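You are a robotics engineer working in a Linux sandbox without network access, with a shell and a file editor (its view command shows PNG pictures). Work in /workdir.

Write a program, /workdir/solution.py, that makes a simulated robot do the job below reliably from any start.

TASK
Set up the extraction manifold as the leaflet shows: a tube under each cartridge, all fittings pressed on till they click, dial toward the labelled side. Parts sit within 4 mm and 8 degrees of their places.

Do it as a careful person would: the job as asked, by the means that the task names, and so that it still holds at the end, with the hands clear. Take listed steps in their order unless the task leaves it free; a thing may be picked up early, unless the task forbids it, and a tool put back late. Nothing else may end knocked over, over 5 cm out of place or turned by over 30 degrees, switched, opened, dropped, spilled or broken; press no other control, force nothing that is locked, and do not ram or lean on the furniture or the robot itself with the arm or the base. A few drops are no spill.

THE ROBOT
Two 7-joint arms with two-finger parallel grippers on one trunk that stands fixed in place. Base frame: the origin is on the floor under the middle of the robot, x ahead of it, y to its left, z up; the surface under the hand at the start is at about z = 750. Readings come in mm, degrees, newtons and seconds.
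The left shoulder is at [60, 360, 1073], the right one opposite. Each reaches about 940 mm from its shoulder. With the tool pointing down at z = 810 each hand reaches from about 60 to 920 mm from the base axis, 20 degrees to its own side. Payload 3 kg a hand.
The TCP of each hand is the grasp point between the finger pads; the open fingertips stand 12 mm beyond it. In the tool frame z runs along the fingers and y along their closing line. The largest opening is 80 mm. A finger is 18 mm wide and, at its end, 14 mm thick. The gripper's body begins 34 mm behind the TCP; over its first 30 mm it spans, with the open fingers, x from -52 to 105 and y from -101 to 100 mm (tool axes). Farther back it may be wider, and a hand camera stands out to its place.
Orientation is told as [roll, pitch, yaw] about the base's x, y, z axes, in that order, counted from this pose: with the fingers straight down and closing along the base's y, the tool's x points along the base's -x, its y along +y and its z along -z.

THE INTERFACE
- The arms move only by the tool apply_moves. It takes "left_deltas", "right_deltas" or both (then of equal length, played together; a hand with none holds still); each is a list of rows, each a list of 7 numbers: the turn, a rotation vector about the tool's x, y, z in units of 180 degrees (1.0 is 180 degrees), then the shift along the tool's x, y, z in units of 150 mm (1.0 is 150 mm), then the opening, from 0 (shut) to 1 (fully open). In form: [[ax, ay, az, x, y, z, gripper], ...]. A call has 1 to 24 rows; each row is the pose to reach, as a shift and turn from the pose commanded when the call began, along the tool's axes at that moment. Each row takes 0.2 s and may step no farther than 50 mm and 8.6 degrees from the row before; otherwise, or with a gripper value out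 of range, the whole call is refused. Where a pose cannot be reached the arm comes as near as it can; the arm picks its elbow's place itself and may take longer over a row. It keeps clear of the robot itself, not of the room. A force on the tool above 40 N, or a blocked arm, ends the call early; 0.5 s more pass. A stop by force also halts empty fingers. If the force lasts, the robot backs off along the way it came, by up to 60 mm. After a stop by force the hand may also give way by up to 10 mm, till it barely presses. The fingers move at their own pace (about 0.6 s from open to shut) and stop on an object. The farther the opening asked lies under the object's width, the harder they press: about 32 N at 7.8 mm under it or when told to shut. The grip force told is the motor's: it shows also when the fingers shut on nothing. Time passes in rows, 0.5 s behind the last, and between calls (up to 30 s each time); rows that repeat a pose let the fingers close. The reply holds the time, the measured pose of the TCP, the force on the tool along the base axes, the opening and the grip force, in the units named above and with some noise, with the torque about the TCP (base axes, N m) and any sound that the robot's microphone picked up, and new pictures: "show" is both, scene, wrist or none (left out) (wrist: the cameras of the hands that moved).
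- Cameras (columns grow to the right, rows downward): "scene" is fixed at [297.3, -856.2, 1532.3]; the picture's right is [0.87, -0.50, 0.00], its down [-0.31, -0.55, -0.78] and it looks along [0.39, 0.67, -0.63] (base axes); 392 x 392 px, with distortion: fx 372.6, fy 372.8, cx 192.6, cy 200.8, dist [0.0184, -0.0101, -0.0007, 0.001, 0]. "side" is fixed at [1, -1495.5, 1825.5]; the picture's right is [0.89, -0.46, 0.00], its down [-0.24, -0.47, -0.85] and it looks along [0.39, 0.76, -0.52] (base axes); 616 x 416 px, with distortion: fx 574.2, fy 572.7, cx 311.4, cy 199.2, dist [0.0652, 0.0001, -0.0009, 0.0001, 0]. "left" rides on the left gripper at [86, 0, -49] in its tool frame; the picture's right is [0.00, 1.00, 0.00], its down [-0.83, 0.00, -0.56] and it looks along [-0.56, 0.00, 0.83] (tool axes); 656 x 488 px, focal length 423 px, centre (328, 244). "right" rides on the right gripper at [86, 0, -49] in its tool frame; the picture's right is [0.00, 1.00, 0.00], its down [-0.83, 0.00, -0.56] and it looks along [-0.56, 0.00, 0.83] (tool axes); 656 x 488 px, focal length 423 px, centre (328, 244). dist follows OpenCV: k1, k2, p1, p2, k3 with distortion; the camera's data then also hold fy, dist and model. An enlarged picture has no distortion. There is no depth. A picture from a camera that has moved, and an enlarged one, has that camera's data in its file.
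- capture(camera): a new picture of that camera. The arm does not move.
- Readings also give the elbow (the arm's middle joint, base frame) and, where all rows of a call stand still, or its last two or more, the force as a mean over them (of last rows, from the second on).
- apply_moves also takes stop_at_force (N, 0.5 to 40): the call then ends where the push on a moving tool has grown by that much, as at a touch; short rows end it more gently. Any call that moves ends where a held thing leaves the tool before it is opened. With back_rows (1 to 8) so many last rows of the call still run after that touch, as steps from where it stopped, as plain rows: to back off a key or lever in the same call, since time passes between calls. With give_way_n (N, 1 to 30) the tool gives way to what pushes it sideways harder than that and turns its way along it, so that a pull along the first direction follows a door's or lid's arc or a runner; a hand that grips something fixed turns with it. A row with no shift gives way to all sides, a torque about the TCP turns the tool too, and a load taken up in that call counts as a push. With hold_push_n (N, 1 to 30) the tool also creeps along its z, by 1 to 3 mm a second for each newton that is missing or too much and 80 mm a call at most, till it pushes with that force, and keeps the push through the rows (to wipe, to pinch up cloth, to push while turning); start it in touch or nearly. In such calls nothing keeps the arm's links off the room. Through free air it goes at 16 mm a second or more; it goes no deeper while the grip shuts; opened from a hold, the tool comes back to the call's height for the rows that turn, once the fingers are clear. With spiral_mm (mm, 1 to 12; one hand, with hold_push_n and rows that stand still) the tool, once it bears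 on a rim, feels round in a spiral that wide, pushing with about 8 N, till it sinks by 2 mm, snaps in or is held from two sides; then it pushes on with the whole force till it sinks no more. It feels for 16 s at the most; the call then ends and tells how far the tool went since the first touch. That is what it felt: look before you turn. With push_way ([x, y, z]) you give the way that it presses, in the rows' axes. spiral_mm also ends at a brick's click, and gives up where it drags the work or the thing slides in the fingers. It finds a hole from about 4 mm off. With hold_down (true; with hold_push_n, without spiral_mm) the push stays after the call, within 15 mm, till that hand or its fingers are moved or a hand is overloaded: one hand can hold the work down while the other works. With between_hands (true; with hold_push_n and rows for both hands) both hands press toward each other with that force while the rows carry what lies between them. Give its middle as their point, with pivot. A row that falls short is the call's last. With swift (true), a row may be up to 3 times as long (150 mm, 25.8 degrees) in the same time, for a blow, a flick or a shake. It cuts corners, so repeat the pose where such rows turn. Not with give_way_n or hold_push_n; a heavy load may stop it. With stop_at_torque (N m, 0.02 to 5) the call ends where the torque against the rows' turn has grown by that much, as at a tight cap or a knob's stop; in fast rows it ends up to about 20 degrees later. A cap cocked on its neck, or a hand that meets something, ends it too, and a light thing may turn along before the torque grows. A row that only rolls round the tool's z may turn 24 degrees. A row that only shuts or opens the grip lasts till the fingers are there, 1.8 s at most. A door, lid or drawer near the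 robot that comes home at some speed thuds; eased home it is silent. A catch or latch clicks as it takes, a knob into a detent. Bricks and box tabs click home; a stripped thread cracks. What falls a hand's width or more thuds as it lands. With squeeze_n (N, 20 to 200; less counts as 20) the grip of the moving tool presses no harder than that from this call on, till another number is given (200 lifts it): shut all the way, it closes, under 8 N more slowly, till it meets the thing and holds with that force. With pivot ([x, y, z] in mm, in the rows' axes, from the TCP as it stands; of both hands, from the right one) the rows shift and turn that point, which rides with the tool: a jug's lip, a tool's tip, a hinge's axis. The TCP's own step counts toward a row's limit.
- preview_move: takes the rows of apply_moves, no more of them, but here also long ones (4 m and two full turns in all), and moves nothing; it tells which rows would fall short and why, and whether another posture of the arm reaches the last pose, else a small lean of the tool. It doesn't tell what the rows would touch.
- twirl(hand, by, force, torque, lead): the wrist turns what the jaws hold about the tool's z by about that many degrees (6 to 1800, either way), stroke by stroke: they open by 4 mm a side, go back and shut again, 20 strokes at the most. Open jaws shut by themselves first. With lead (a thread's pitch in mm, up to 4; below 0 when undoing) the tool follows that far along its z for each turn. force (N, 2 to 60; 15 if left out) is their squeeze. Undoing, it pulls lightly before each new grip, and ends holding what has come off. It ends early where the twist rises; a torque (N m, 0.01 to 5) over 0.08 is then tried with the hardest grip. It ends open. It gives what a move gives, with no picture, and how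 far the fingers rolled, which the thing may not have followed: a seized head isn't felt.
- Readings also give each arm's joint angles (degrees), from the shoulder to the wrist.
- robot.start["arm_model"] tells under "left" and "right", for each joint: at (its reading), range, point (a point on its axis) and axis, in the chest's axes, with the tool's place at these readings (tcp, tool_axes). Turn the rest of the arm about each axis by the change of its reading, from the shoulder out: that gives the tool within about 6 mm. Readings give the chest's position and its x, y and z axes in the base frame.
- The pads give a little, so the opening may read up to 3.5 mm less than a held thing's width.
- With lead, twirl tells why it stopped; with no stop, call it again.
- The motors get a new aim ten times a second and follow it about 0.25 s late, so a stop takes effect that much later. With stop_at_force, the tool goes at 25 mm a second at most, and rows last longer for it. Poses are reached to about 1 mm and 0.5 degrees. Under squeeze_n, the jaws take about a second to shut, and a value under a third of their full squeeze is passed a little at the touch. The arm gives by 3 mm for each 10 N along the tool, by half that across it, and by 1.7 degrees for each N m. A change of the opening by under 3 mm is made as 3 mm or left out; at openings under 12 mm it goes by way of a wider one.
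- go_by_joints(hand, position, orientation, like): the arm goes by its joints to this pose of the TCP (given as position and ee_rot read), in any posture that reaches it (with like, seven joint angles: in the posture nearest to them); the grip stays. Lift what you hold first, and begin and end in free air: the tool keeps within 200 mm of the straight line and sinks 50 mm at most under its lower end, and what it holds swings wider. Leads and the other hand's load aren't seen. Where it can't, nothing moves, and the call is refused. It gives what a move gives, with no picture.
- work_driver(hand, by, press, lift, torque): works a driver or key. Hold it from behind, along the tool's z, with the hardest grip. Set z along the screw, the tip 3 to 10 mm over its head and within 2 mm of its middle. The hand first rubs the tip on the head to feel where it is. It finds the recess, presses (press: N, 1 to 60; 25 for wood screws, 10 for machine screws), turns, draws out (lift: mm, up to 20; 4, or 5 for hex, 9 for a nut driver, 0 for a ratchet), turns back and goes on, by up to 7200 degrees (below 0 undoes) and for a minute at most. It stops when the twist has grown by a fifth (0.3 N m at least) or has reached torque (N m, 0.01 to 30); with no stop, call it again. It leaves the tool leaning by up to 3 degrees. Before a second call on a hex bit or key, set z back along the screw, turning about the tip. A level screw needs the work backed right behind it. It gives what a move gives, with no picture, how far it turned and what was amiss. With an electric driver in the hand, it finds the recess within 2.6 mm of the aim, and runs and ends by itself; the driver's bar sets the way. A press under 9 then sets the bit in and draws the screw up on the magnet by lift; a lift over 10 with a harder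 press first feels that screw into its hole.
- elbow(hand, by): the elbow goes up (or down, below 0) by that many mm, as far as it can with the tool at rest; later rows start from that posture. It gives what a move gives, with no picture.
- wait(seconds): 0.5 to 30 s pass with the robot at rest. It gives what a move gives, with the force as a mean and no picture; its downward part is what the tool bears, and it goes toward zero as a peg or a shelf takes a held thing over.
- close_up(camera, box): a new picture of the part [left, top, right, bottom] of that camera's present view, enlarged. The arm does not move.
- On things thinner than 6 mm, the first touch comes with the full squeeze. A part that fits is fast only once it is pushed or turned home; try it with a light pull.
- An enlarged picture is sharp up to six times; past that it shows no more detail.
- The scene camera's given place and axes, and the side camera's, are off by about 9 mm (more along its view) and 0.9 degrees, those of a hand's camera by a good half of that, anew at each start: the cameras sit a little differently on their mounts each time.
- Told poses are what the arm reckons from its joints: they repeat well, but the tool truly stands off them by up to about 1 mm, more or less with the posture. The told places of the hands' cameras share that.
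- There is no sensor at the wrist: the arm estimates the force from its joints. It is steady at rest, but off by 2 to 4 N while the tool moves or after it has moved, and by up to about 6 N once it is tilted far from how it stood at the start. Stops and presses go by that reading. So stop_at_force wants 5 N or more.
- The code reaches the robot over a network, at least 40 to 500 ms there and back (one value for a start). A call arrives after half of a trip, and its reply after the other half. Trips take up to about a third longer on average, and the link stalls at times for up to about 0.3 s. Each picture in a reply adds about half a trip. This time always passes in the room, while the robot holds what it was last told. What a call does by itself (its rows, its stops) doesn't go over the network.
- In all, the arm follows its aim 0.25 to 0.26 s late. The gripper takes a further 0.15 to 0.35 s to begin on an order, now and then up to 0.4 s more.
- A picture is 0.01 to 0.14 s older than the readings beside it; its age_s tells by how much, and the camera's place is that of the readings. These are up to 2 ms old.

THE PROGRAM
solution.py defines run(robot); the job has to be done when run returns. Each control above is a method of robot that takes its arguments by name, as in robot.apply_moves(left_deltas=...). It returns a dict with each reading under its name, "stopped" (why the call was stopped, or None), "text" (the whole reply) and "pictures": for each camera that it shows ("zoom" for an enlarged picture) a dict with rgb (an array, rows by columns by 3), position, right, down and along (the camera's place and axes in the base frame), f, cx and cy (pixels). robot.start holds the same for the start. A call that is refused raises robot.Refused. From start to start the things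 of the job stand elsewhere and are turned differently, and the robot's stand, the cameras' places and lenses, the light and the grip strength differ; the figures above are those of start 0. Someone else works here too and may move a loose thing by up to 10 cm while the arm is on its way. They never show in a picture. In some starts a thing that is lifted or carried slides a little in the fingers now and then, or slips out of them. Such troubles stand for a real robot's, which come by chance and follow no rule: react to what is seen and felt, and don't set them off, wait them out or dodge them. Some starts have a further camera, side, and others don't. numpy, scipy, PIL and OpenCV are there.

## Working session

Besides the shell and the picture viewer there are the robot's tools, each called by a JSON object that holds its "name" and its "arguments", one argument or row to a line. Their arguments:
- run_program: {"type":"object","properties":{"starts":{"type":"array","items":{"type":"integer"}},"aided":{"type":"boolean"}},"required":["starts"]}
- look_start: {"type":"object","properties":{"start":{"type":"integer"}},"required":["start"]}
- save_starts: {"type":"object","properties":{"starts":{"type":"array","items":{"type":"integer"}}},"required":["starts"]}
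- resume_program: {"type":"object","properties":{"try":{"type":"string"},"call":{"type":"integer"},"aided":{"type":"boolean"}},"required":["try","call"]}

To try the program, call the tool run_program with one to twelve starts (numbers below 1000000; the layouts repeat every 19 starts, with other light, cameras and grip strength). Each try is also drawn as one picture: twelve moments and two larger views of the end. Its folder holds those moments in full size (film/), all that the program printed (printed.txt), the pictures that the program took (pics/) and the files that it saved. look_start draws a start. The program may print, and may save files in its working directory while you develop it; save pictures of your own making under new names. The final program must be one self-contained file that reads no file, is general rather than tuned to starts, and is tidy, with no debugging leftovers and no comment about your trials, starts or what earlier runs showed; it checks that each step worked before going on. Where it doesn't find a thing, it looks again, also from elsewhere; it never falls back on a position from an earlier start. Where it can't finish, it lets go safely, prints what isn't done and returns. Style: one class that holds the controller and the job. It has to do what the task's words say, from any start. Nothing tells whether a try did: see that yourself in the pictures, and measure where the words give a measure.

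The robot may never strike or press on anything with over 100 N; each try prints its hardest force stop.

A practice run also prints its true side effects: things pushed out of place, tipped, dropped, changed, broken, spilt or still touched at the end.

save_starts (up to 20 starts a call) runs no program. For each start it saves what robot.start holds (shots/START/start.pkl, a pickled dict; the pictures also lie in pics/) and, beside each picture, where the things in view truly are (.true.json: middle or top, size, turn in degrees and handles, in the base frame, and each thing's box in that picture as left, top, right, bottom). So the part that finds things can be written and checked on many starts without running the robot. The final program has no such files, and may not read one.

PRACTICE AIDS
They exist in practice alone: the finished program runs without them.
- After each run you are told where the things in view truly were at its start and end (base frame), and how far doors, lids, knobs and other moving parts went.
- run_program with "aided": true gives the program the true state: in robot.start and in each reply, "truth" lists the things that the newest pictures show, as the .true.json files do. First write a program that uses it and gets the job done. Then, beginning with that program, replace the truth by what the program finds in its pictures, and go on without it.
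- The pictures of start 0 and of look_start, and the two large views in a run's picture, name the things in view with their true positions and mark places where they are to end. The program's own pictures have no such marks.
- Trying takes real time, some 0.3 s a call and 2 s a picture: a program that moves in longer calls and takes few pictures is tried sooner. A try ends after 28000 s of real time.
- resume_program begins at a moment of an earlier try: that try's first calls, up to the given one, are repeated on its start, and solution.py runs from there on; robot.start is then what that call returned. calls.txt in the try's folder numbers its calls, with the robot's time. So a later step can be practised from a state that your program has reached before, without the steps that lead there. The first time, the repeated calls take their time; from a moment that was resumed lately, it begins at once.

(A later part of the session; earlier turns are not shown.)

View /workdir/v.png

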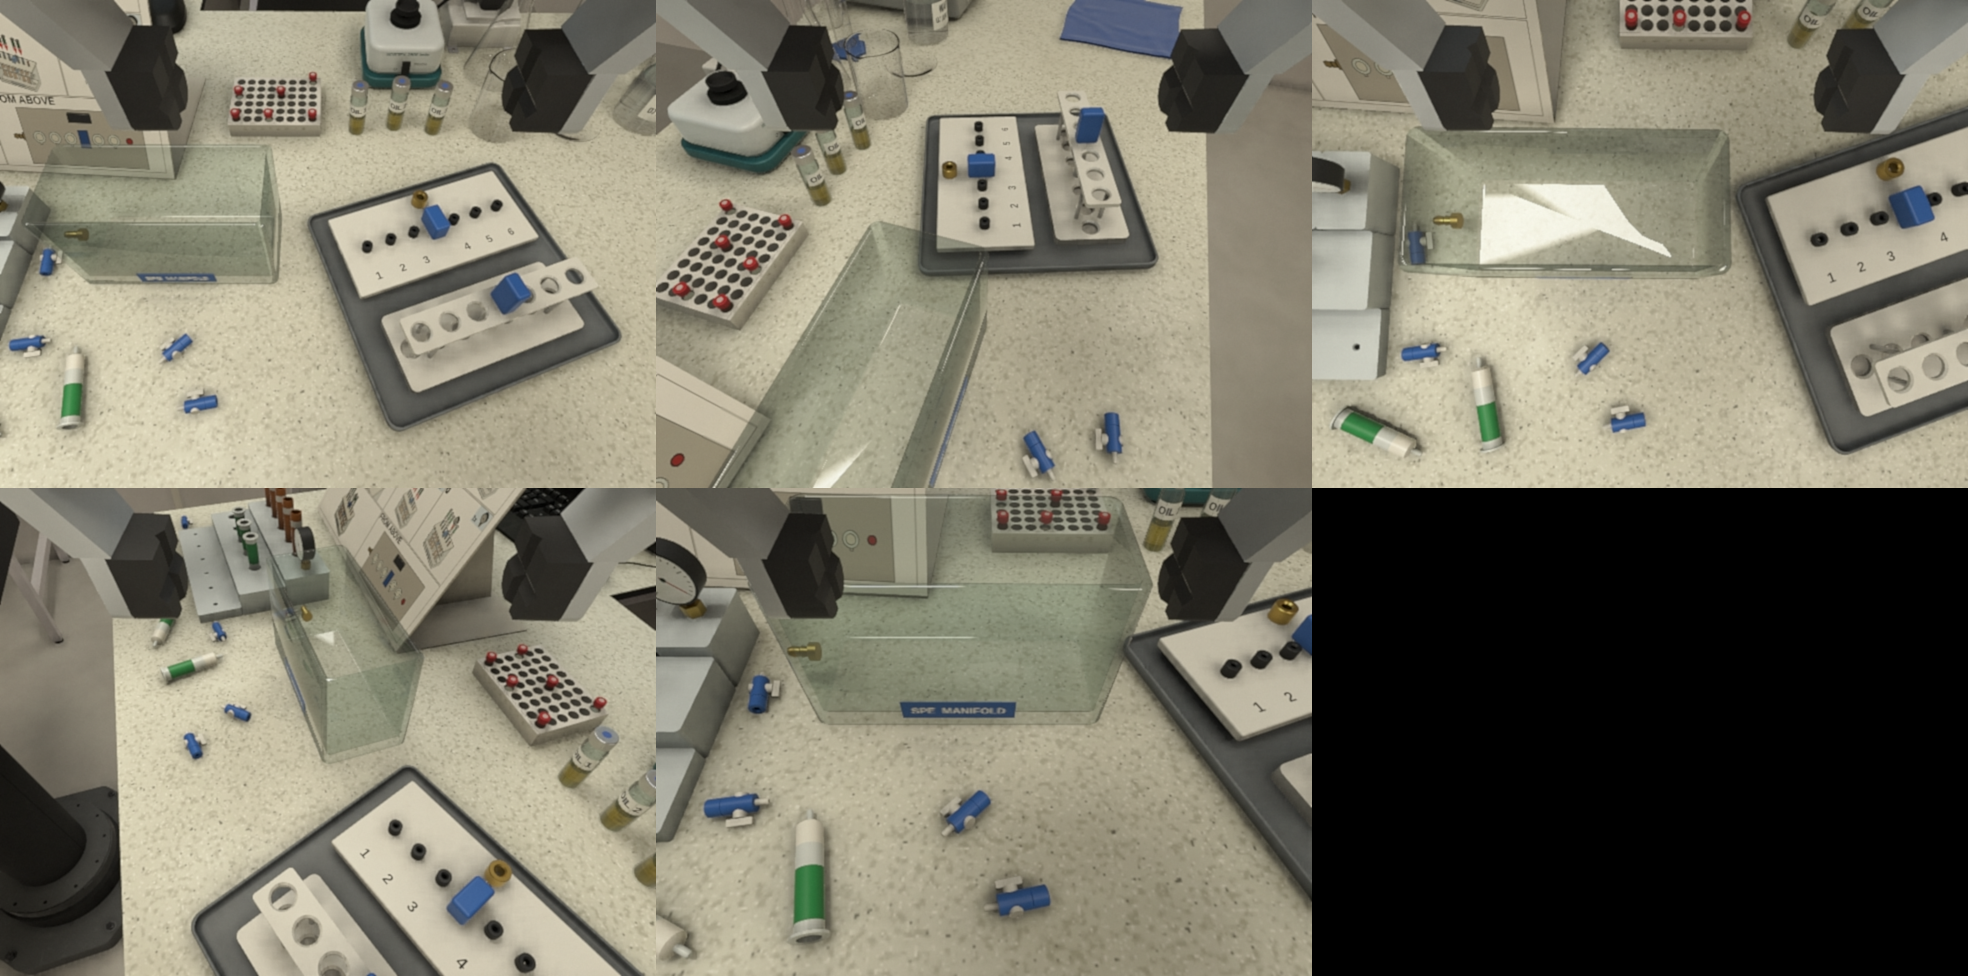

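```bash
cd /workdir && ls && ls src dev && wc -l src/*.py && cat src/a_shapes.py
```

```text
dev
ls_truth.py
m_side0.png
m_side1.png
mont.py
o1.txt
o2.txt
pics
runs
shots
solution.py
src
start0
t1.py
t10.py
t11.py
t12.py
t13.py
t14.py
t15.py
t16.py
t17.py
t18.py
t19.py
t2.py
t20.py
t21.py
t22.py
t23.py
t24.py
t25.py
t3.py
t4.py
t5.py
t6.py
t7.py
t8.py
t9.py
truth_all.txt
v.png
v0.png
v2.png
v3.png
v5.png
dev:
base.py
e1.py
e2.py
off.py
sv0.pkl
sv1.pkl
sv10.pkl
sv11.pkl
sv12.pkl
sv13.pkl
sv14.pkl
sv15.pkl
sv16.pkl
sv17.pkl
sv18.pkl
sv2.pkl
sv3.pkl
sv4.pkl
sv5.pkl
sv6.pkl
sv7.pkl
sv8.pkl
sv9.pkl
th0.pkl
th1.pkl
th10.pkl
th11.pkl
th12.pkl
th13.pkl
th14.pkl
th15.pkl
th16.pkl
th17.pkl
th18.pkl
th2.pkl
th3.pkl
th4.pkl
th5.pkl
th6.pkl
th7.pkl
th8.pkl
th9.pkl
vis.py
x_survey.py

src:
a_shapes.py
b_vision.py
c_arm.py
d_class.py
e_find.py
f_plan.py
  214 src/a_shapes.py
  267 src/b_vision.py
  139 src/c_arm.py
  204 src/d_class.py
   81 src/e_find.py
  112 src/f_plan.py
 1017 total
"""Sets up a solid-phase extraction manifold with two arms and their hand cameras.

Every thing is a few boxes and rods. These shapes are fitted to the edges in the
pictures, and they are the obstacles by which grips and ways are chosen. A part
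that lies on the bench is first stood up in the rack and then taken from above.

Lengths are in mm, angles in degrees, poses are 4 x 4 matrices. A thing's own frame
has its origin at its foot or tip, z up, x to its back and y toward place 1.
"""
import collections
import functools
import itertools
from types import SimpleNamespace

import cv2
import numpy as np
from scipy import ndimage
from scipy.optimize import least_squares
from scipy.spatial.transform import Rotation

BENCH = 750.0
HANDS = ('left', 'right')
PLACES = (81, 53, 25, -25, -53, -81)


# ---------------------------------------------------------------- poses

def frame(x=0.0, y=0.0, z=0.0, yaw=0.0, pitch=0.0, roll=0.0):
    pose = np.eye(4)
    if yaw or pitch or roll:
        pose[:3, :3] = Rotation.from_euler('ZYX', [yaw, pitch, roll], degrees=True).as_matrix()
    pose[:3, 3] = x, y, z
    return pose


def twist(step):
    """The pose made of a shift and a rotation vector."""
    pose = frame(*step[:3])
    pose[:3, :3] = Rotation.from_rotvec(step[3:6], degrees=True).as_matrix()
    return pose


def untwist(pose):
    return np.r_[pose[:3, 3], Rotation.from_matrix(pose[:3, :3]).as_rotvec(degrees=True)]


def gap(first, second):
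    """The distance and the angle between two poses."""
    step = untwist(inv(first) @ second)
    return norm(step[:3]), norm(step[3:])


def carry(pose, points):
    return np.asarray(points) @ pose[:3, :3].T + pose[:3, 3]


def raised(pose, height):
    return frame(z=height) @ pose


def heading(vector):
    return np.degrees(np.arctan2(vector[1], vector[0]))


def unit(vectors):
    return vectors / (norm(vectors, axis=-1, keepdims=True) + 1e-9)


inv, norm = np.linalg.inv, np.linalg.norm
DOWN = frame(pitch=180)
SIZE = np.array([656.0, 488.0])
CAMERA = frame(86, 0, -49, pitch=-34.27) @ frame(yaw=90)


# ---------------------------------------------------------------- shapes

# Blueness, greenness and darkness against the bench.
COLOURS = {'bench': (0, 0, 0), 'white': (0, 0, 0), 'grey': (0, 0, 0), 'glass': (0, 0, 0),
           'dark': (0, 0, -0.2), 'blue': (0.27, -0.05, -0.09), 'green': (0.06, 0.17, -0.12),
           'red': (-0.31, -0.165, -0.08), 'amber': (-0.22, -0.025, -0.11), 'brass': (-0.18, 0.035, -0.1)}
NAMES, TINTS = list(COLOURS), np.array(list(COLOURS.values()))


def box(colour, x, y, z, base=frame()):
    low, high = np.array([x, y, z], float).T
    return NAMES.index(colour), False, base @ frame(*(low + high) / 2), (high - low) / 2


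def rod(colour, radius, z, base=frame()):
    return NAMES.index(colour), True, base @ frame(z=np.mean(z)), np.array([radius, radius, np.ptp(z) / 2])


def hole(colour, radius, x, y, z):
    return rod(colour, radius, (z - 1, z + 0.05), frame(x, y))


def moved(pose, shape):
    return [(colour, is_rod, pose @ place, half) for colour, is_rod, place, half in shape]


RACK_SEATS = {'stopcock': [frame(0, 42 * k, 4) for k in range(6)],
              'cartridge': [frame(68, 42 * k, 4) for k in range(1, 6)],
              'tube': [frame(134.3, 42 * k, 4) for k in range(1, 6)],
              'gauge': [frame(134.3, 2, 34)]}
RACK_SEATS['plug'] = RACK_SEATS['stopcock']

# The first solid of a shape is the mark by which it is spotted.
SHAPES = {
    'stopcock': [rod('blue', 5.8, (8, 37)), rod('white', 1.9, (0, 8)), rod('white', 4.2, (-9, 7), frame(z=17, pitch=90)),
                 box('white', (-14, -9), (-2, 2), (9, 25))],
    'plug': [rod('red', 6, (8, 26)), rod('red', 2, (0, 8))],
    'cartridge': [rod('green', 7.5, (39, 69)), rod('white', 7.5, (11, 39)), rod('white', 7.5, (69, 75)),
                  rod('white', 10.5, (75, 76.5)), rod('white', 1.9, (0, 11)), hole('dark', 6.2, 0, 0, 76.5)],
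    'tube': [rod('amber', 7.5, (5, 81)), rod('white', 7.7, (81, 89)), rod('amber', 7.5, (89, 99.5)), rod('amber', 5, (0, 5))],
    'gauge': [rod('dark', 21, (-9, 9), frame(z=45, pitch=90)), rod('white', 18.5, (-9.1, -8), frame(z=45, pitch=90)),
              rod('brass', 7, (10, 17.5)), rod('brass', 4.5, (17.5, 25)), rod('brass', 4, (0, 10))],
    'carrier': [box('blue', (-11, 11), (-6, 6), (63, 101.2)), box('white', (-17, 17), (-95, 95), (59, 63)),
                box('white', (-39.5, 39.5), (-97, 97), (5, 11)), *(hole('grey', 9.3, 0, y, 63) for y in PLACES)],
    'lid': [box('blue', (-15, 15), (-8, 8), (18, 41.4)), box('white', (-50, 50), (-108, 108), (9, 18)),
            box('white', (-41, 41), (-98, 98), (0, 9)), rod('brass', 8.5, (18, 31), frame(37)),
            *(rod('dark', 5.6, (18, 27.5), frame(y=y)) for y in PLACES)],
    'tank': [box('blue', (-47.7, -47.5), (-40, 40), (12, 30)),
             rod('brass', 6.8, (104.5, 111), frame(z=30, roll=-90)), rod('brass', 3.7, (111, 127), frame(z=30, roll=-90)),
             *(box('glass', x, (-105, 105), (0, 122)) for x in ((-47.5, -42.5), (42.5, 47.5))),
             *(box('glass', (-47.5, 47.5), y, (0, 122)) for y in ((-105, -100), (100, 105)))],
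    'rack': [box('grey', (-27, 33), (-19.5, 231), (0, 13.2)), box('grey', (33, 98), (-19.5, 231), (0, 33.5)),
             box('grey', (98, 170), (-19.5, 231), (0, 44)),
             *(hole('dark', 2.5, *seat[:2, 3], 13.2) for seat in RACK_SEATS['stopcock']),
             *(hole('dark', 8.3, *seat[:2, 3], 33.5) for seat in RACK_SEATS['cartridge']),
             *(hole('dark', 8.8, *seat[:2, 3], 44) for seat in RACK_SEATS['tube'])],
}
SHAPES['filled rack'] = [rod(colour, 7.5, z, seat) for seat in RACK_SEATS['tube'] for colour, z in
                         (('amber', (40, 81)), ('white', (81, 89)), ('amber', (89, 99.5)))] + SHAPES['rack']

# Behind the rack stand the leaflet and other people's things: the arms keep out of there.
KEEP_OUT = [box('glass', (0, 600), (-1500, 1500), (0, 700), frame(224, pitch=16))]


def hand_shape(opening):
    """The gripper and its camera in the tool frame; the pads come first."""
    fingers = [box(colour, (-x, x), sorted(side * (opening / 2 + np.array(y))), z)
               for colour, x, y, z in (('dark', 9, (0, 14), (-6.5, 12)), ('grey', 10, (3, 20), (-20, -6.5)),
                                       ('grey', 10.5, (9, 25), (-34, -20))) for side in (-1, 1)]
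    return fingers + [box('white', (-20, 20), (-95, 95), (-42, -34)), box('white', (-28, 28), (-101, 101), (-95, -42)),
                      box('white', (-52, -28), (-18, 18), (-83, -49)), box('dark', (-11, 11), (-11, 11), (-20, 1), CAMERA)]


def stack(shape):
    colour, is_rod, pose, half = map(np.array, zip(*shape))
    return SimpleNamespace(colour=colour, is_rod=is_rod, turn=pose[:, :3, :3], middle=pose[:, :3, 3], half=half)


def skin(shape, step):
    """Points all over the surface of a shape."""
    points = []
    for _, is_rod, pose, half in shape:
        grid = np.array(list(itertools.product(*(np.linspace(-h, h, int(np.ceil(2 * h / step)) + 1) for h in half))))
        grid = grid[(np.abs(grid) > half - 1e-6).any(1)]
        if is_rod:
            grid[:, :2] *= np.minimum(1, half[0] / (norm(grid[:, :2], axis=1, keepdims=True) + 1e-9))
        points.append(carry(pose, grid))
    return np.vstack(points)


def cover(shape, step, radius=0):
    """Balls (x, y, z, radius) on the surface of a shape."""
    points = skin(shape, step)
    return np.c_[points, np.full(len(points), radius)]


@functools.lru_cache(maxsize=None)
def hand_balls(opening):
    """Groups of balls that cover the hand. Those of the pads are hollow: they may come a little nearer to things."""
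    shape = hand_shape(opening)
    wrist = np.array([[0, 0, -125, 52], [0, 0, -165, 52.0]])
    return [cover(shape[:2], 5, -2), cover(shape[2:6], 7.5), cover(shape[-1:], 7.5), cover(shape[6:-1], 9), wrist]


def room_around(pose, balls, solids, most):
    """The least distance from the balls to the solids and (but for hollow balls) to the bench, told up to `most`."""
    points, radii = carry(pose, balls[:, :3]), balls[:, 3]
    room = min(most, (points[:, 2] - radii).min() - BENCH) if radii[0] >= 0 else most
    extent = np.einsum('mij,mj->mi', np.abs(solids.turn), solids.half) + most + radii.max()
    for k in np.flatnonzero(((solids.middle + extent > points.min(0)) & (solids.middle - extent < points.max(0))).all(1)):
        local = (points - solids.middle[k]) @ solids.turn[k]
        beyond = np.abs(local) - solids.half[k]
        if solids.is_rod[k]:
            beyond = np.c_[np.hypot(local[:, 0], local[:, 1]) - solids.half[k, 0], beyond[:, 2]]
        outside = np.maximum(beyond, 0)
        distance = np.sqrt(np.einsum('ni,ni->n', outside, outside))
        room = min(room, (np.where(distance > 0, distance, -1) - radii).min())
        if room < 0:
            break
    return room


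def cast(solids, eye, points):
    """For the rays from the eye through the points: the first solid met and how far off it is."""
    rays, away = unit(points - eye), eye - solids.middle
    close = (away ** 2 - solids.half ** 2).sum(1) < (rays @ away.T) ** 2
    ray, solid = np.nonzero(close & (solids.colour != NAMES.index('glass')))
    origin, half = np.einsum('mji,mj->im', solids.turn, away)[:, solid], solids.half[solid].T
    way = np.einsum('pji,pj->ip', solids.turn[solid], rays[ray]) + 1e-12
    ends = (-half - origin) / way, (half - origin) / way
    near, far = np.minimum(*ends), np.maximum(*ends)
    a, b = (way[:2] ** 2).sum(0), (origin[:2] * way[:2]).sum(0)
    square = b * b - a * ((origin[:2] ** 2).sum(0) - half[0] ** 2)
    root = np.sign(square) * np.sqrt(np.abs(square))
    enter = np.maximum(near[2], np.where(solids.is_rod[solid], (-b - root) / a, near[:2].max(0)))
    leave = np.minimum(far[2], np.where(solids.is_rod[solid], (-b + root) / a, far[:2].min(0)))
    depth = np.full(close.shape, np.inf)
    depth[ray, solid] = np.where((enter < leave) & (enter > 0), enter, np.inf)
    return np.where(depth.min(1) < np.inf, depth.argmin(1), -1), depth.min(1)
```

```bash
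cd /workdir && cat src/b_vision.py src/c_arm.py
```

```text
# ---------------------------------------------------------------- pictures

def project(view, points):
    local = (points - view.pose[:3, 3]) @ view.pose[:3, :3]
    return local[..., :2] / np.maximum(local[..., 2:], 1) * view.focal + view.centre


def at_height(view, pixels, z):
    """Where the rays through the pixels meet the level z."""
    flat = (np.asarray(pixels, float) - view.centre) / view.focal
    rays = np.concatenate([flat, np.ones_like(flat[..., :1])], -1) @ view.pose[:3, :3].T
    return view.pose[:3, 3] + rays * (z - view.pose[2, 3]) / rays[..., 2:]


def inside(view, pixels, margin=3):
    return ((pixels > margin) & (pixels < np.array(view.rgb.shape[1::-1]) - 1 - margin)).all(-1)


def sample(image, pixels):
    return cv2.remap(image, pixels.astype(np.float32), None, cv2.INTER_LINEAR, borderMode=cv2.BORDER_REPLICATE)


def balanced(rgb, white):
    """The picture without the camera's cast and exposure."""
    image = cv2.GaussianBlur(rgb.astype(np.float32), (0, 0), 0.7) / np.float32(white)
    return image / np.percentile(image[::4, ::4], 70)


def tints(colours):
    """Blueness, greenness and brightness."""
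    red, green, blue = np.moveaxis(colours, -1, 0)
    total = red + green + blue + 0.15
    return np.stack([(blue - red) / total, (green - (red + blue) / 2) / total, 0.15 * np.log(total / 3.15)], -1)


def speckle_matches(views, search, step):
    """Pixels of the same bench speckles in each pair of views."""
    half, size = int(14 / step), int(700 / step)
    corner = np.mean([at_height(view, view.centre, BENCH) for view in views], 0) - [350, 350, 0]
    grid = corner + step * np.dstack([*np.indices((size, size)), np.zeros((size, size))])
    maps = []
    for view in views:
        pixels = project(view, grid)
        fingers = (pixels[..., 1] > 360) & (np.abs(pixels[..., 0] - view.centre[0]) > 140)
        grey = np.log(sample(view.rgb, pixels).astype(np.float32).mean(2) + 5)
        detail = cv2.GaussianBlur(grey, (0, 0), 0.9 / step) - cv2.GaussianBlur(grey, (0, 0), 3.5 / step)
        seen = cv2.erode((inside(view, pixels) & ~fingers).astype(np.uint8), np.ones((2 * half + 7,) * 2))
        maps.append((np.clip(detail, -0.08, 0.08), seen))
    matches, wide = [], half + search
    for (first, (one, seen)), (second, (other, also_seen)) in itertools.combinations(zip(views, maps), 2):
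        pairs = []
        for i, j in itertools.product(range(wide, size - wide - 1, 2 * half), repeat=2):
            patch = one[i - half:i + half + 1, j - half:j + half + 1]
            if not (seen[i, j] and also_seen[i, j]) or np.mean(np.abs(patch) > 0.079) > 0.08:
                continue
            score = cv2.matchTemplate(other[i - wide:i + wide + 1, j - wide:j + wide + 1], patch, cv2.TM_CCOEFF_NORMED)
            k, m = np.unravel_index(score.argmax(), score.shape)
            if score[k, m] > 0.55 and 0 < min(k, m) and max(k, m) < 2 * search:
                shift = [k + summit(*score[k - 1:k + 2, m]) - search, m + summit(*score[k, m - 1:m + 2]) - search, 0]
                pairs.append([project(first, grid[i, j]), project(second, grid[i, j] + step * np.array(shift))])
        if len(pairs) > 4:
            matches.append((first, second, np.array(pairs)))
    return matches


def summit(before, peak, after):
    return np.clip((after - before) / (2 * (2 * peak - before - after) + 1e-9), -0.5, 0.5)


def pad_edges(views, mount):
    """Points on the straight edges of the open pads (tool frame), and the pixels and pixel normals that they show at."""
    marks = np.array([[(6.75, y, 11.3), (0.61, 0, 0.79)] for y in np.arange(43, 48.5)]
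                     + [[(9, 49, z), (0.55, 0.84, 0)] for z in range(-3, 9, 2)])
    points, outward = np.vstack([marks, marks * [1, -1, 1]]).transpose(1, 0, 2)
    steady = SimpleNamespace(pose=CAMERA @ mount, focal=views[0].focal, centre=views[0].centre,
                             image=np.mean([view.image for view in views], 0))
    change, seen = np.tile(-TINTS[NAMES.index('dark')], (len(points), 1)), points
    for reach in (3, 1):
        shifts, clear, _ = edge_shifts(steady, seen, outward, change, reach)
        seen = seen + shifts[:, None] * outward
    pixels = project(steady, seen)
    kept = (clear > 0.15) & inside(views[0], pixels, 5)
    return points[kept], pixels[kept], unit(project(steady, seen + outward) - pixels)[kept]


def camera_mount(views):
    """How the camera truly sits on its hand: all views must agree on the bench's speckles and on the pads."""
    def misses(error):
        for view in views:
            view.pose = view.told @ twist(error)
        apart = [at_height(first, pairs[:, 0], BENCH) - at_height(second, pairs[:, 1], BENCH)
                 for first, second, pairs in matches]
        on_hand = SimpleNamespace(pose=CAMERA @ twist(error), focal=views[0].focal, centre=views[0].centre)
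        beside = np.repeat(((project(on_hand, points) - pixels) * normals).sum(1), 40)
        return np.concatenate([each[:, :2].ravel() for each in apart] + [beside, error / [10, 10, 10, 1, 1, 1]])

    error, (points, pixels, normals) = np.zeros(6), (np.zeros((0, size)) for size in (3, 2, 2))
    for search, step in ((26, 1.0), (5, 0.7)):
        matches = speckle_matches(views, search, step)
        error = least_squares(misses, error, loss='soft_l1', f_scale=0.5).x
        points, pixels, normals = pad_edges(views, twist(error))
        error = least_squares(misses, error, loss='soft_l1', f_scale=0.7).x
        misses(error)
    return twist(error)


@functools.lru_cache(maxsize=None)
def edge_points(kind):
    """Rows of point, direction, rod radius and solid along all the edges that a shape can show."""
    rows = []
    for index, (colour, is_rod, pose, half) in enumerate(SHAPES[kind]):
        if NAMES[colour] == 'glass':
            continue
        step, marks = max(1.0, half.max() / 12), []
        for axis in (2,) if is_rod else range(3):
            along = np.eye(3)[axis]
            count = int(2 * (half[axis] - 0.7) / step)
            spots = (np.arange(count) - (count - 1) / 2) * step
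            if is_rod:
                marks += [(spot * along, along, side * half[0]) for spot in spots for side in (-1, 1)]
            else:
                corners = [half * np.roll([0, a, b], axis) for a, b in itertools.product((-1, 1), repeat=2)]
                marks += [(corner + spot * along, along, 0) for spot in spots for corner in corners]
        if is_rod:
            for angle in np.linspace(0, 2 * np.pi, int(np.clip(4 * half[0], 12, 40)), endpoint=False):
                marks += [(half * [np.cos(angle), np.sin(angle), side], [-np.sin(angle), np.cos(angle), 0], 0)
                          for side in (-1, 1)]
        rows += [[*carry(pose, point), *pose[:3, :3] @ way, radius, index] for point, way, radius in marks]
    return np.array(rows)


def outline(kind, pose, view, others):
    """The edges that the thing shows in the view: points, their normals, and the change of tint across them."""
    eye, rows = view.pose[:3, 3], edge_points(kind)
    points, way, radius, own = carry(pose, rows[:, :3]), rows[:, 3:6] @ pose[:3, :3].T, rows[:, 6:7], rows[:, 7]
    toward = eye - points - way * ((eye - points) * way).sum(1, keepdims=True)
    lean = np.clip(radius / (norm(toward, axis=1, keepdims=True) + 1e-9), -1, 1)
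    points = points + radius * (lean * unit(toward) + np.sqrt(1 - lean ** 2) * np.cross(way, unit(toward)))
    shown = inside(view, project(view, points), 6) & (np.abs((unit(points - eye) * way).sum(1)) < 0.98)
    points, way, own = points[shown], way[shown], own[shown]
    normals = unit(np.cross(way, points - eye))
    solids = stack(moved(pose, SHAPES[kind]) + others)
    (before, near), (after, far) = (cast(solids, eye, points + side * 0.35 * normals) for side in (-1, 1))
    colours = np.append(solids.colour, NAMES.index('bench'))
    behind = np.where(before == own, far, near) - norm(points - eye, axis=1)
    kept = ((before == own) != (after == own)) & (behind > -2) & ((colours[before] != colours[after]) | (behind > 4))
    return points[kept], normals[kept], (TINTS[colours[after]] - TINTS[colours[before]])[kept]


def edge_shifts(view, points, normals, change, reach):
    """How far along its normal each edge truly lies, how clear it is there, and its pixel's size."""
    pixel = norm(points - view.pose[:3, 3], axis=1) / view.focal
    step = np.maximum(reach / 8, 0.6 * pixel)
    shifts = np.arange(-12, 13) * step[:, None]
    profile = sample(view.image, project(view, points[:, None] + shifts[..., None] * normals[:, None]))
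    mean = profile.mean(1, keepdims=True)
    evenly = 10 * tints(mean + (profile - mean) / 10)  # linear in the colours, so that blur doesn't shift an edge
    slope = 3.76 * ndimage.gaussian_filter1d(evenly, 1.5, axis=1, order=1, mode='nearest')
    size = (change ** 2).sum(1, keepdims=True)
    clear = np.where(size > 0, np.einsum('nkc,nc->nk', slope, change) / (size + 1e-9), np.abs(slope[..., 2]) / 0.04)
    away = shifts / np.maximum(reach, 1.5 * pixel)[:, None]
    rank = np.where(np.abs(away) <= 1, clear * (1 - 0.4 * away ** 2), -9)
    row, best = np.arange(len(points)), rank.argmax(1)
    before, peak, after = (clear[row, best + k] for k in (-1, 0, 1))
    return shifts[row, best] + step * summit(before, peak, after), np.clip(peak, 0, 1) * (peak >= np.maximum(before, after)), pixel


def in_the_way(kind, pose, view, others):
    """Those other solids that may hide the thing or lie behind it."""
    if not others:
        return []
    eye, solids, points = view.pose[:3, 3], stack(others), carry(pose, edge_points(kind)[::5, :3])
    rays = unit(points - eye)
    spread = norm(np.cross(rays[:, None], solids.middle - eye), axis=2).min(0)
    return list(itertools.compress(others, spread < norm(solids.half, axis=1) + 10))


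def fit(kind, pose, views, others, slack, reaches=(4, 2, 1, 0.6), axes=None):
    """Moves the shape onto its edges in the views; gives its pose and the share of edges that it met.

    `slack` is how far it may shift along and turn about `axes` (the base's, at its mark, if left out).
    """
    if axes is None:
        axes = frame(*(pose @ SHAPES[kind][0][2])[:3, 3])
    hiding = [in_the_way(kind, pose, view, view.hand + others) for view in views]
    first, step, stiff = inv(axes) @ pose, np.zeros(6), np.diag(1 / np.maximum(slack, 1e-4) ** 2)
    for reach in reaches:
        found = []
        for view, solids in zip(views, hiding):
            points, normals, change = outline(kind, pose, view, solids)
            if len(points):
                found.append((points, normals, change.any(1), *edge_shifts(view, points, normals, change, reach)))
        if sum(len(each[0]) for each in found) < 15:
            return pose, 0.0
        points, normals, coloured, shifts, clear, pixel = map(np.concatenate, zip(*found))
        points, normals = carry(inv(axes), points) - step[:3], normals @ axes[:3, :3]
        lever, worth = np.c_[normals, np.radians(np.cross(points, normals))], np.where(coloured, 1, 0.3)
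        weight = worth * np.minimum(clear / 0.4, 1) ** 2 / (0.12 + 0.5 * pixel) ** 2 * min(1, 60 / worth.sum())
        scale, change = np.maximum(reach / 3, 0.7 * pixel), np.zeros(6)
        for wider in (3, 1.5, 1, 1):
            robust = weight / (1 + ((shifts - lever @ change) / (wider * scale)) ** 2) ** 2
            change = np.linalg.solve(lever.T * robust @ lever + stiff, lever.T * robust @ shifts - stiff @ step)
        step += change
        pose = axes @ twist(step) @ first
    met = np.minimum(clear / 0.3, 1) * np.exp(-((shifts - lever @ change) / np.maximum(reach / 2.5 + 0.3, 1.3 * pixel)) ** 2)
    return pose, float(met @ worth / (worth.sum() + 8))


def best_fit(kind, poses, *how):
    return max((fit(kind, pose, *how) for pose in poses), key=lambda each: each[1])


def spots(view, colour):
    """The middles of the patches of a colour, and of their halves, with their areas in pixels."""
    tint, wanted = tints(view.image), np.float32(TINTS[NAMES.index(colour)])
    if colour == 'dark':
        mask = tint[..., 2] < 0.6 * wanted[2]
    else:
        along, across = np.moveaxis(tint[..., :2] @ np.array([wanted[:2], [-wanted[1], wanted[0]]]).T, -1, 0)
        mask = (along > 0.42 * wanted[:2] @ wanted[:2]) & (np.abs(across) < 0.45 * along)
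    mask = cv2.morphologyEx(mask.astype(np.uint8), cv2.MORPH_OPEN, np.ones((2, 2)))
    labels, _ = ndimage.label(cv2.morphologyEx(mask, cv2.MORPH_CLOSE, np.ones((3, 3))))
    for pixels in ndimage.value_indices(labels, ignore_value=0).values():
        pixels = np.array(pixels[::-1], float).T
        if len(pixels) >= 25:
            offsets = pixels - pixels.mean(0)
            side = offsets @ np.linalg.eigh(offsets.T @ offsets)[1][:, 1] > 0
            yield from ((part.mean(0), len(part)) for part in (pixels, pixels[side], pixels[~side]))


def mark_areas(kind, poses, view):
    """How many pixels the thing's mark would fill at each of the poses."""
    _, is_rod, place, half = SHAPES[kind][0]
    sight = (inv(poses @ place) @ view.pose[:, 3])[:, :3]
    facing = np.abs(unit(sight))
    if is_rod:
        area = np.pi * half[0] ** 2 * facing[:, 2] + 4 * half[0] * half[2] * norm(facing[:, :2], axis=1)
    else:
        area = 4 * facing @ (half.prod() / half)
    return area * (view.focal / norm(sight, axis=1)) ** 2


@functools.lru_cache(maxsize=None)
def core_points(kind):
    """Points inside a shape's solids, and the tints that they should show."""
    shape = [solid for solid in SHAPES[kind] if NAMES[solid[0]] != 'glass']
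    points = [carry(pose, np.outer((-0.75, -0.25, 0.25, 0.75), half * ((0, 0, 1) if is_rod else 1)))
              for _, is_rod, pose, half in shape]
    return np.vstack(points), np.repeat(TINTS[[solid[0] for solid in shape]], 4, 0)


def likeness(kind, poses, view):
    """A quick measure, up to 1, of how well the colours in the view suit the thing at each of the poses."""
    points, wanted = core_points(kind)
    pixels = project(view, points @ poses[:, :3, :3].transpose(0, 2, 1) + poses[:, None, :3, 3])
    apart = norm(tints(sample(view.image, pixels)) - wanted, axis=2)
    worth = np.where(wanted.any(1), 1, 0.3)
    return (np.maximum(0, 1 - apart / 0.22) * inside(view, pixels)) @ worth / worth.sum()


def twins(kind, pose):
    """The pose and those that look much like it: end for end, or with a stopcock's handle on the other side."""
    mark = frame(*(pose @ SHAPES[kind][0][2])[:3, 3])
    ends = [pose, mark @ frame(yaw=180) @ inv(mark) @ pose] if kind in RACK_SEATS or kind == 'lid' else [pose]
    spins = [0, 146 * np.sign(pose[2, 1])] if kind == 'stopcock' else [0]
    return [end @ frame(yaw=spin) for end in ends for spin in spins]

# ---------------------------------------------------------------- arms

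def chain(arm, joints):
    """The joints' places and axes and the tool's pose, for many postures at once."""
    pose, places, axes = np.tile(arm.chest, (len(joints), 1, 1)), [], []
    for point, axis, angle in zip(arm.point, arm.axis, np.radians(joints - arm.at).T):
        places.append(pose[:, :3, :3] @ point + pose[:, :3, 3])
        axes.append(pose[:, :3, :3] @ axis)
        turn = np.tile(np.eye(4), (len(joints), 1, 1))
        turn[:, :3, :3] = Rotation.from_rotvec(np.outer(angle, axis)).as_matrix()
        turn[:, :3, 3] = point - turn[:, :3, :3] @ point
        pose = pose @ turn
    return np.stack(places, 1), np.stack(axes, 1), pose @ arm.tool


EASY_POSTURE = np.array([0, 10, 0, 110, 0, 65, -45])
STRAIN = np.array([0.1, 0.1, 1.5, 0.1, 0.4, 0.4, 0.1]) / 90 ** 2


def strain(arm, joints):
    """How awkward postures are: far from the easy one, or near a joint's end."""
    squeezed = np.maximum(0, 1 - np.minimum(joints - arm.low, arm.high - joints) / 12)
    return (joints - EASY_POSTURE) ** 2 @ STRAIN + (squeezed ** 2).sum(-1)


def postures(arm, tools, start=None):
    """Joint angles for many tool poses and whether they reach them: easy ones, or those nearest to `start`."""
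    if start is None:
        side = np.sign(arm.axis[0][2])
        bearing = heading((tools[:, :3, 3] - carry(arm.chest, arm.point[0])).T)
        roll = side * (bearing - heading(tools[:, :3, 1].T) + 90)
        joints = np.tile(EASY_POSTURE, (len(tools), 1)).astype(float)
        joints[:, 0], joints[:, 6] = side * bearing, (roll + 225) % 360 - 225
    else:
        joints = np.array(start, float)
    for count in range(32 if start is None else 8):
        joints = np.clip(joints, arm.low, arm.high)
        places, axes, now = chain(arm, joints)
        turn = Rotation.from_matrix(tools[:, :3, :3] @ now[:, :3, :3].transpose(0, 2, 1)).as_rotvec()
        error = np.c_[(tools[:, :3, 3] - now[:, :3, 3]) / 300, turn]
        levers = np.concatenate([np.cross(axes, now[:, None, :3, 3] - places) / 300, axes], 2)
        ease = np.zeros_like(joints)
        if start is None and count < 26:
            ease = np.radians(np.stack([strain(arm, joints - k) - strain(arm, joints + k) for k in np.eye(7)], 1) * 500)
            ease = np.clip(ease, -0.1, 0.1)
        miss = (error - np.einsum('nji,nj->ni', levers, ease))[..., None]
        step = ease + (levers @ np.linalg.solve(levers.transpose(0, 2, 1) @ levers + 0.002 * np.eye(6), miss))[..., 0]
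        last, joints = joints, joints + np.degrees(step / np.maximum(1, np.abs(step).max(1, keepdims=True) / 0.35))
    return last, norm(error, axis=1) < 0.005


def arm_balls(places):
    """Balls that cover the wrist and the forearm."""
    forearm = [[*(places[5] + (places[3] - places[5]) * share), 65] for share in (0, 0.2, 0.45, 0.7, 1)]
    return np.array(forearm + [[*places[6], 56]])


def glide(start, end, shift, turn):
    """Poses on the straight way from start to end, slower toward both ends."""
    distance, angle = gap(start, end)
    count = int(np.ceil(1.5 * max(distance / shift, angle / turn, 0.01)))
    shares = np.arange(1, count + 1) / count
    return [blend(start, end, share) for share in shares ** 2 * (3 - 2 * shares)]


def blend(start, end, share):
    return start @ twist(untwist(inv(start) @ end) * share)


def looking(eye, target, yaw=None):
    """The tool pose at which its camera looks from the eye at the target."""
    sight = np.subtract(target, eye)
    yaw = heading(sight) if yaw is None else yaw
    ahead = sight @ frame(yaw=yaw)[:3, 0]
    return frame(*eye, yaw, np.degrees(np.arctan2(-sight[2], ahead)) - 55.73) @ DOWN @ frame(*-CAMERA[:3, 3])


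def room_at(tool, places, body, solids, most):
    """The room round an arm: `body` covers its hand in the tool frame, `places` are its joints'."""
    for pose, balls in [(tool, group) for group in body] + [(frame(), arm_balls(places))]:
        most = room_around(pose, balls, solids, most) if most > 1 else most
    return most


# ---------------------------------------------------------------- grips

# The width in the jaws, the fingertips' height on a standing thing, the TCP's place along a lying one, its length.
GRIP = {'stopcock': (12, 26, 35, 37), 'plug': (12, 12, 26.5, 26), 'cartridge': (15, 44.5, 59, 76.5),
        'tube': (15, 78, 88, 100), 'gauge': (42, 33, 45, 66), 'carrier': (12, 81, 0, 0), 'lid': (16, 30, 0, 0)}
ROUND = ('plug', 'cartridge', 'tube')
PLAY = 10  # how much wider than the thing the jaws open


def upright(pose):
    return pose[2, 2] > 0.8


def pad_depth(tilt):
    """How far the pads of a tilted hand reach under its TCP."""
    return 12 * np.cos(np.radians(tilt)) + 9 * abs(np.sin(np.radians(tilt)))


def grip(take, width, cost, skew=0, held=None):
    """A way to take a thing: the tool in its frame before and after the jaws have shut, and what speaks against it."""
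    slant = np.radians(abs(skew))
    return SimpleNamespace(take=take, held=take if held is None else held, width=width, cost=cost + slant * 2,
                           opening=round(width / np.cos(slant) + 18 * np.tan(slant)) + PLAY)


def standing_grips(kind):
    width, tips, middle, _ = GRIP[kind]
    tilts = (0, -12) if kind == 'stopcock' else (0, -8, 8, -16, 16, -25)
    if kind == 'gauge':  # by the rim of its case, or by dial and back
        return ([grip(frame(back, z=middle, roll=roll) @ frame(yaw=spin, pitch=tilt) @ DOWN, width, abs(tilt) / 25 + abs(roll) / 80)
                 for spin in (0, 180) for tilt in tilts[:5] for roll in (0, -15, 15, -30, 30) for back in (0, 4)]
                + [grip(frame(z=middle + 5, yaw=spin, pitch=tilt) @ DOWN, 18, abs(tilt) / 25)
                   for spin in (-90, 90) for tilt in (*tilts, 25)])
    return [grip(frame(z=tips + pad_depth(tilt), yaw=spin, pitch=tilt) @ DOWN, width, abs(tilt) / 25)
            for spin in range(0, 360, 15 if kind in RACK_SEATS else 180) for tilt in tilts]


def lying_grips(kind, pose, to_stand):
    """To stand a thing up, the hand leans halfway toward its top; to shift it, any grip will do."""
    width, _, along, length = GRIP[kind]

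    def tool(place, yaw, tilt):
        x, y, z = carry(pose, (0, 0, place))
        return inv(pose) @ frame(x, y, max(z - 6, BENCH + 0.8) + pad_depth(tilt), heading(pose[:3, 2]) + yaw, tilt) @ DOWN

    if to_stand:
        return [grip(tool(along, 0, tilt), width, abs(tilt - 50) / 50) for tilt in (50, 52, 45, 40)]
    middle = 31 if kind == 'stopcock' else SHAPES[kind][0][2][2, 3]
    sides = [grip(tool(middle + shift, yaw + skew, tilt), width, abs(tilt) / 80 + abs(shift) / 20, skew, tool(middle + shift, yaw, tilt))
             for shift in ((-4, -20, -34) if length > 70 else (0, 4)) for yaw in (0, 180)
             for tilt in (0, -20, 20, 40) for skew in (0, -20, 20, -40, 40)]
    ends = [grip(tool(length / 2, yaw, tilt) @ frame(aside), length, 1.5 + abs(tilt) / 80 + abs(aside) / 10)
            for yaw in (-90, 90) for tilt in (0, -20, 20) for aside in (0, -5, 5) if length < 60 and tilt * aside == 0]
    return sides + ends
```

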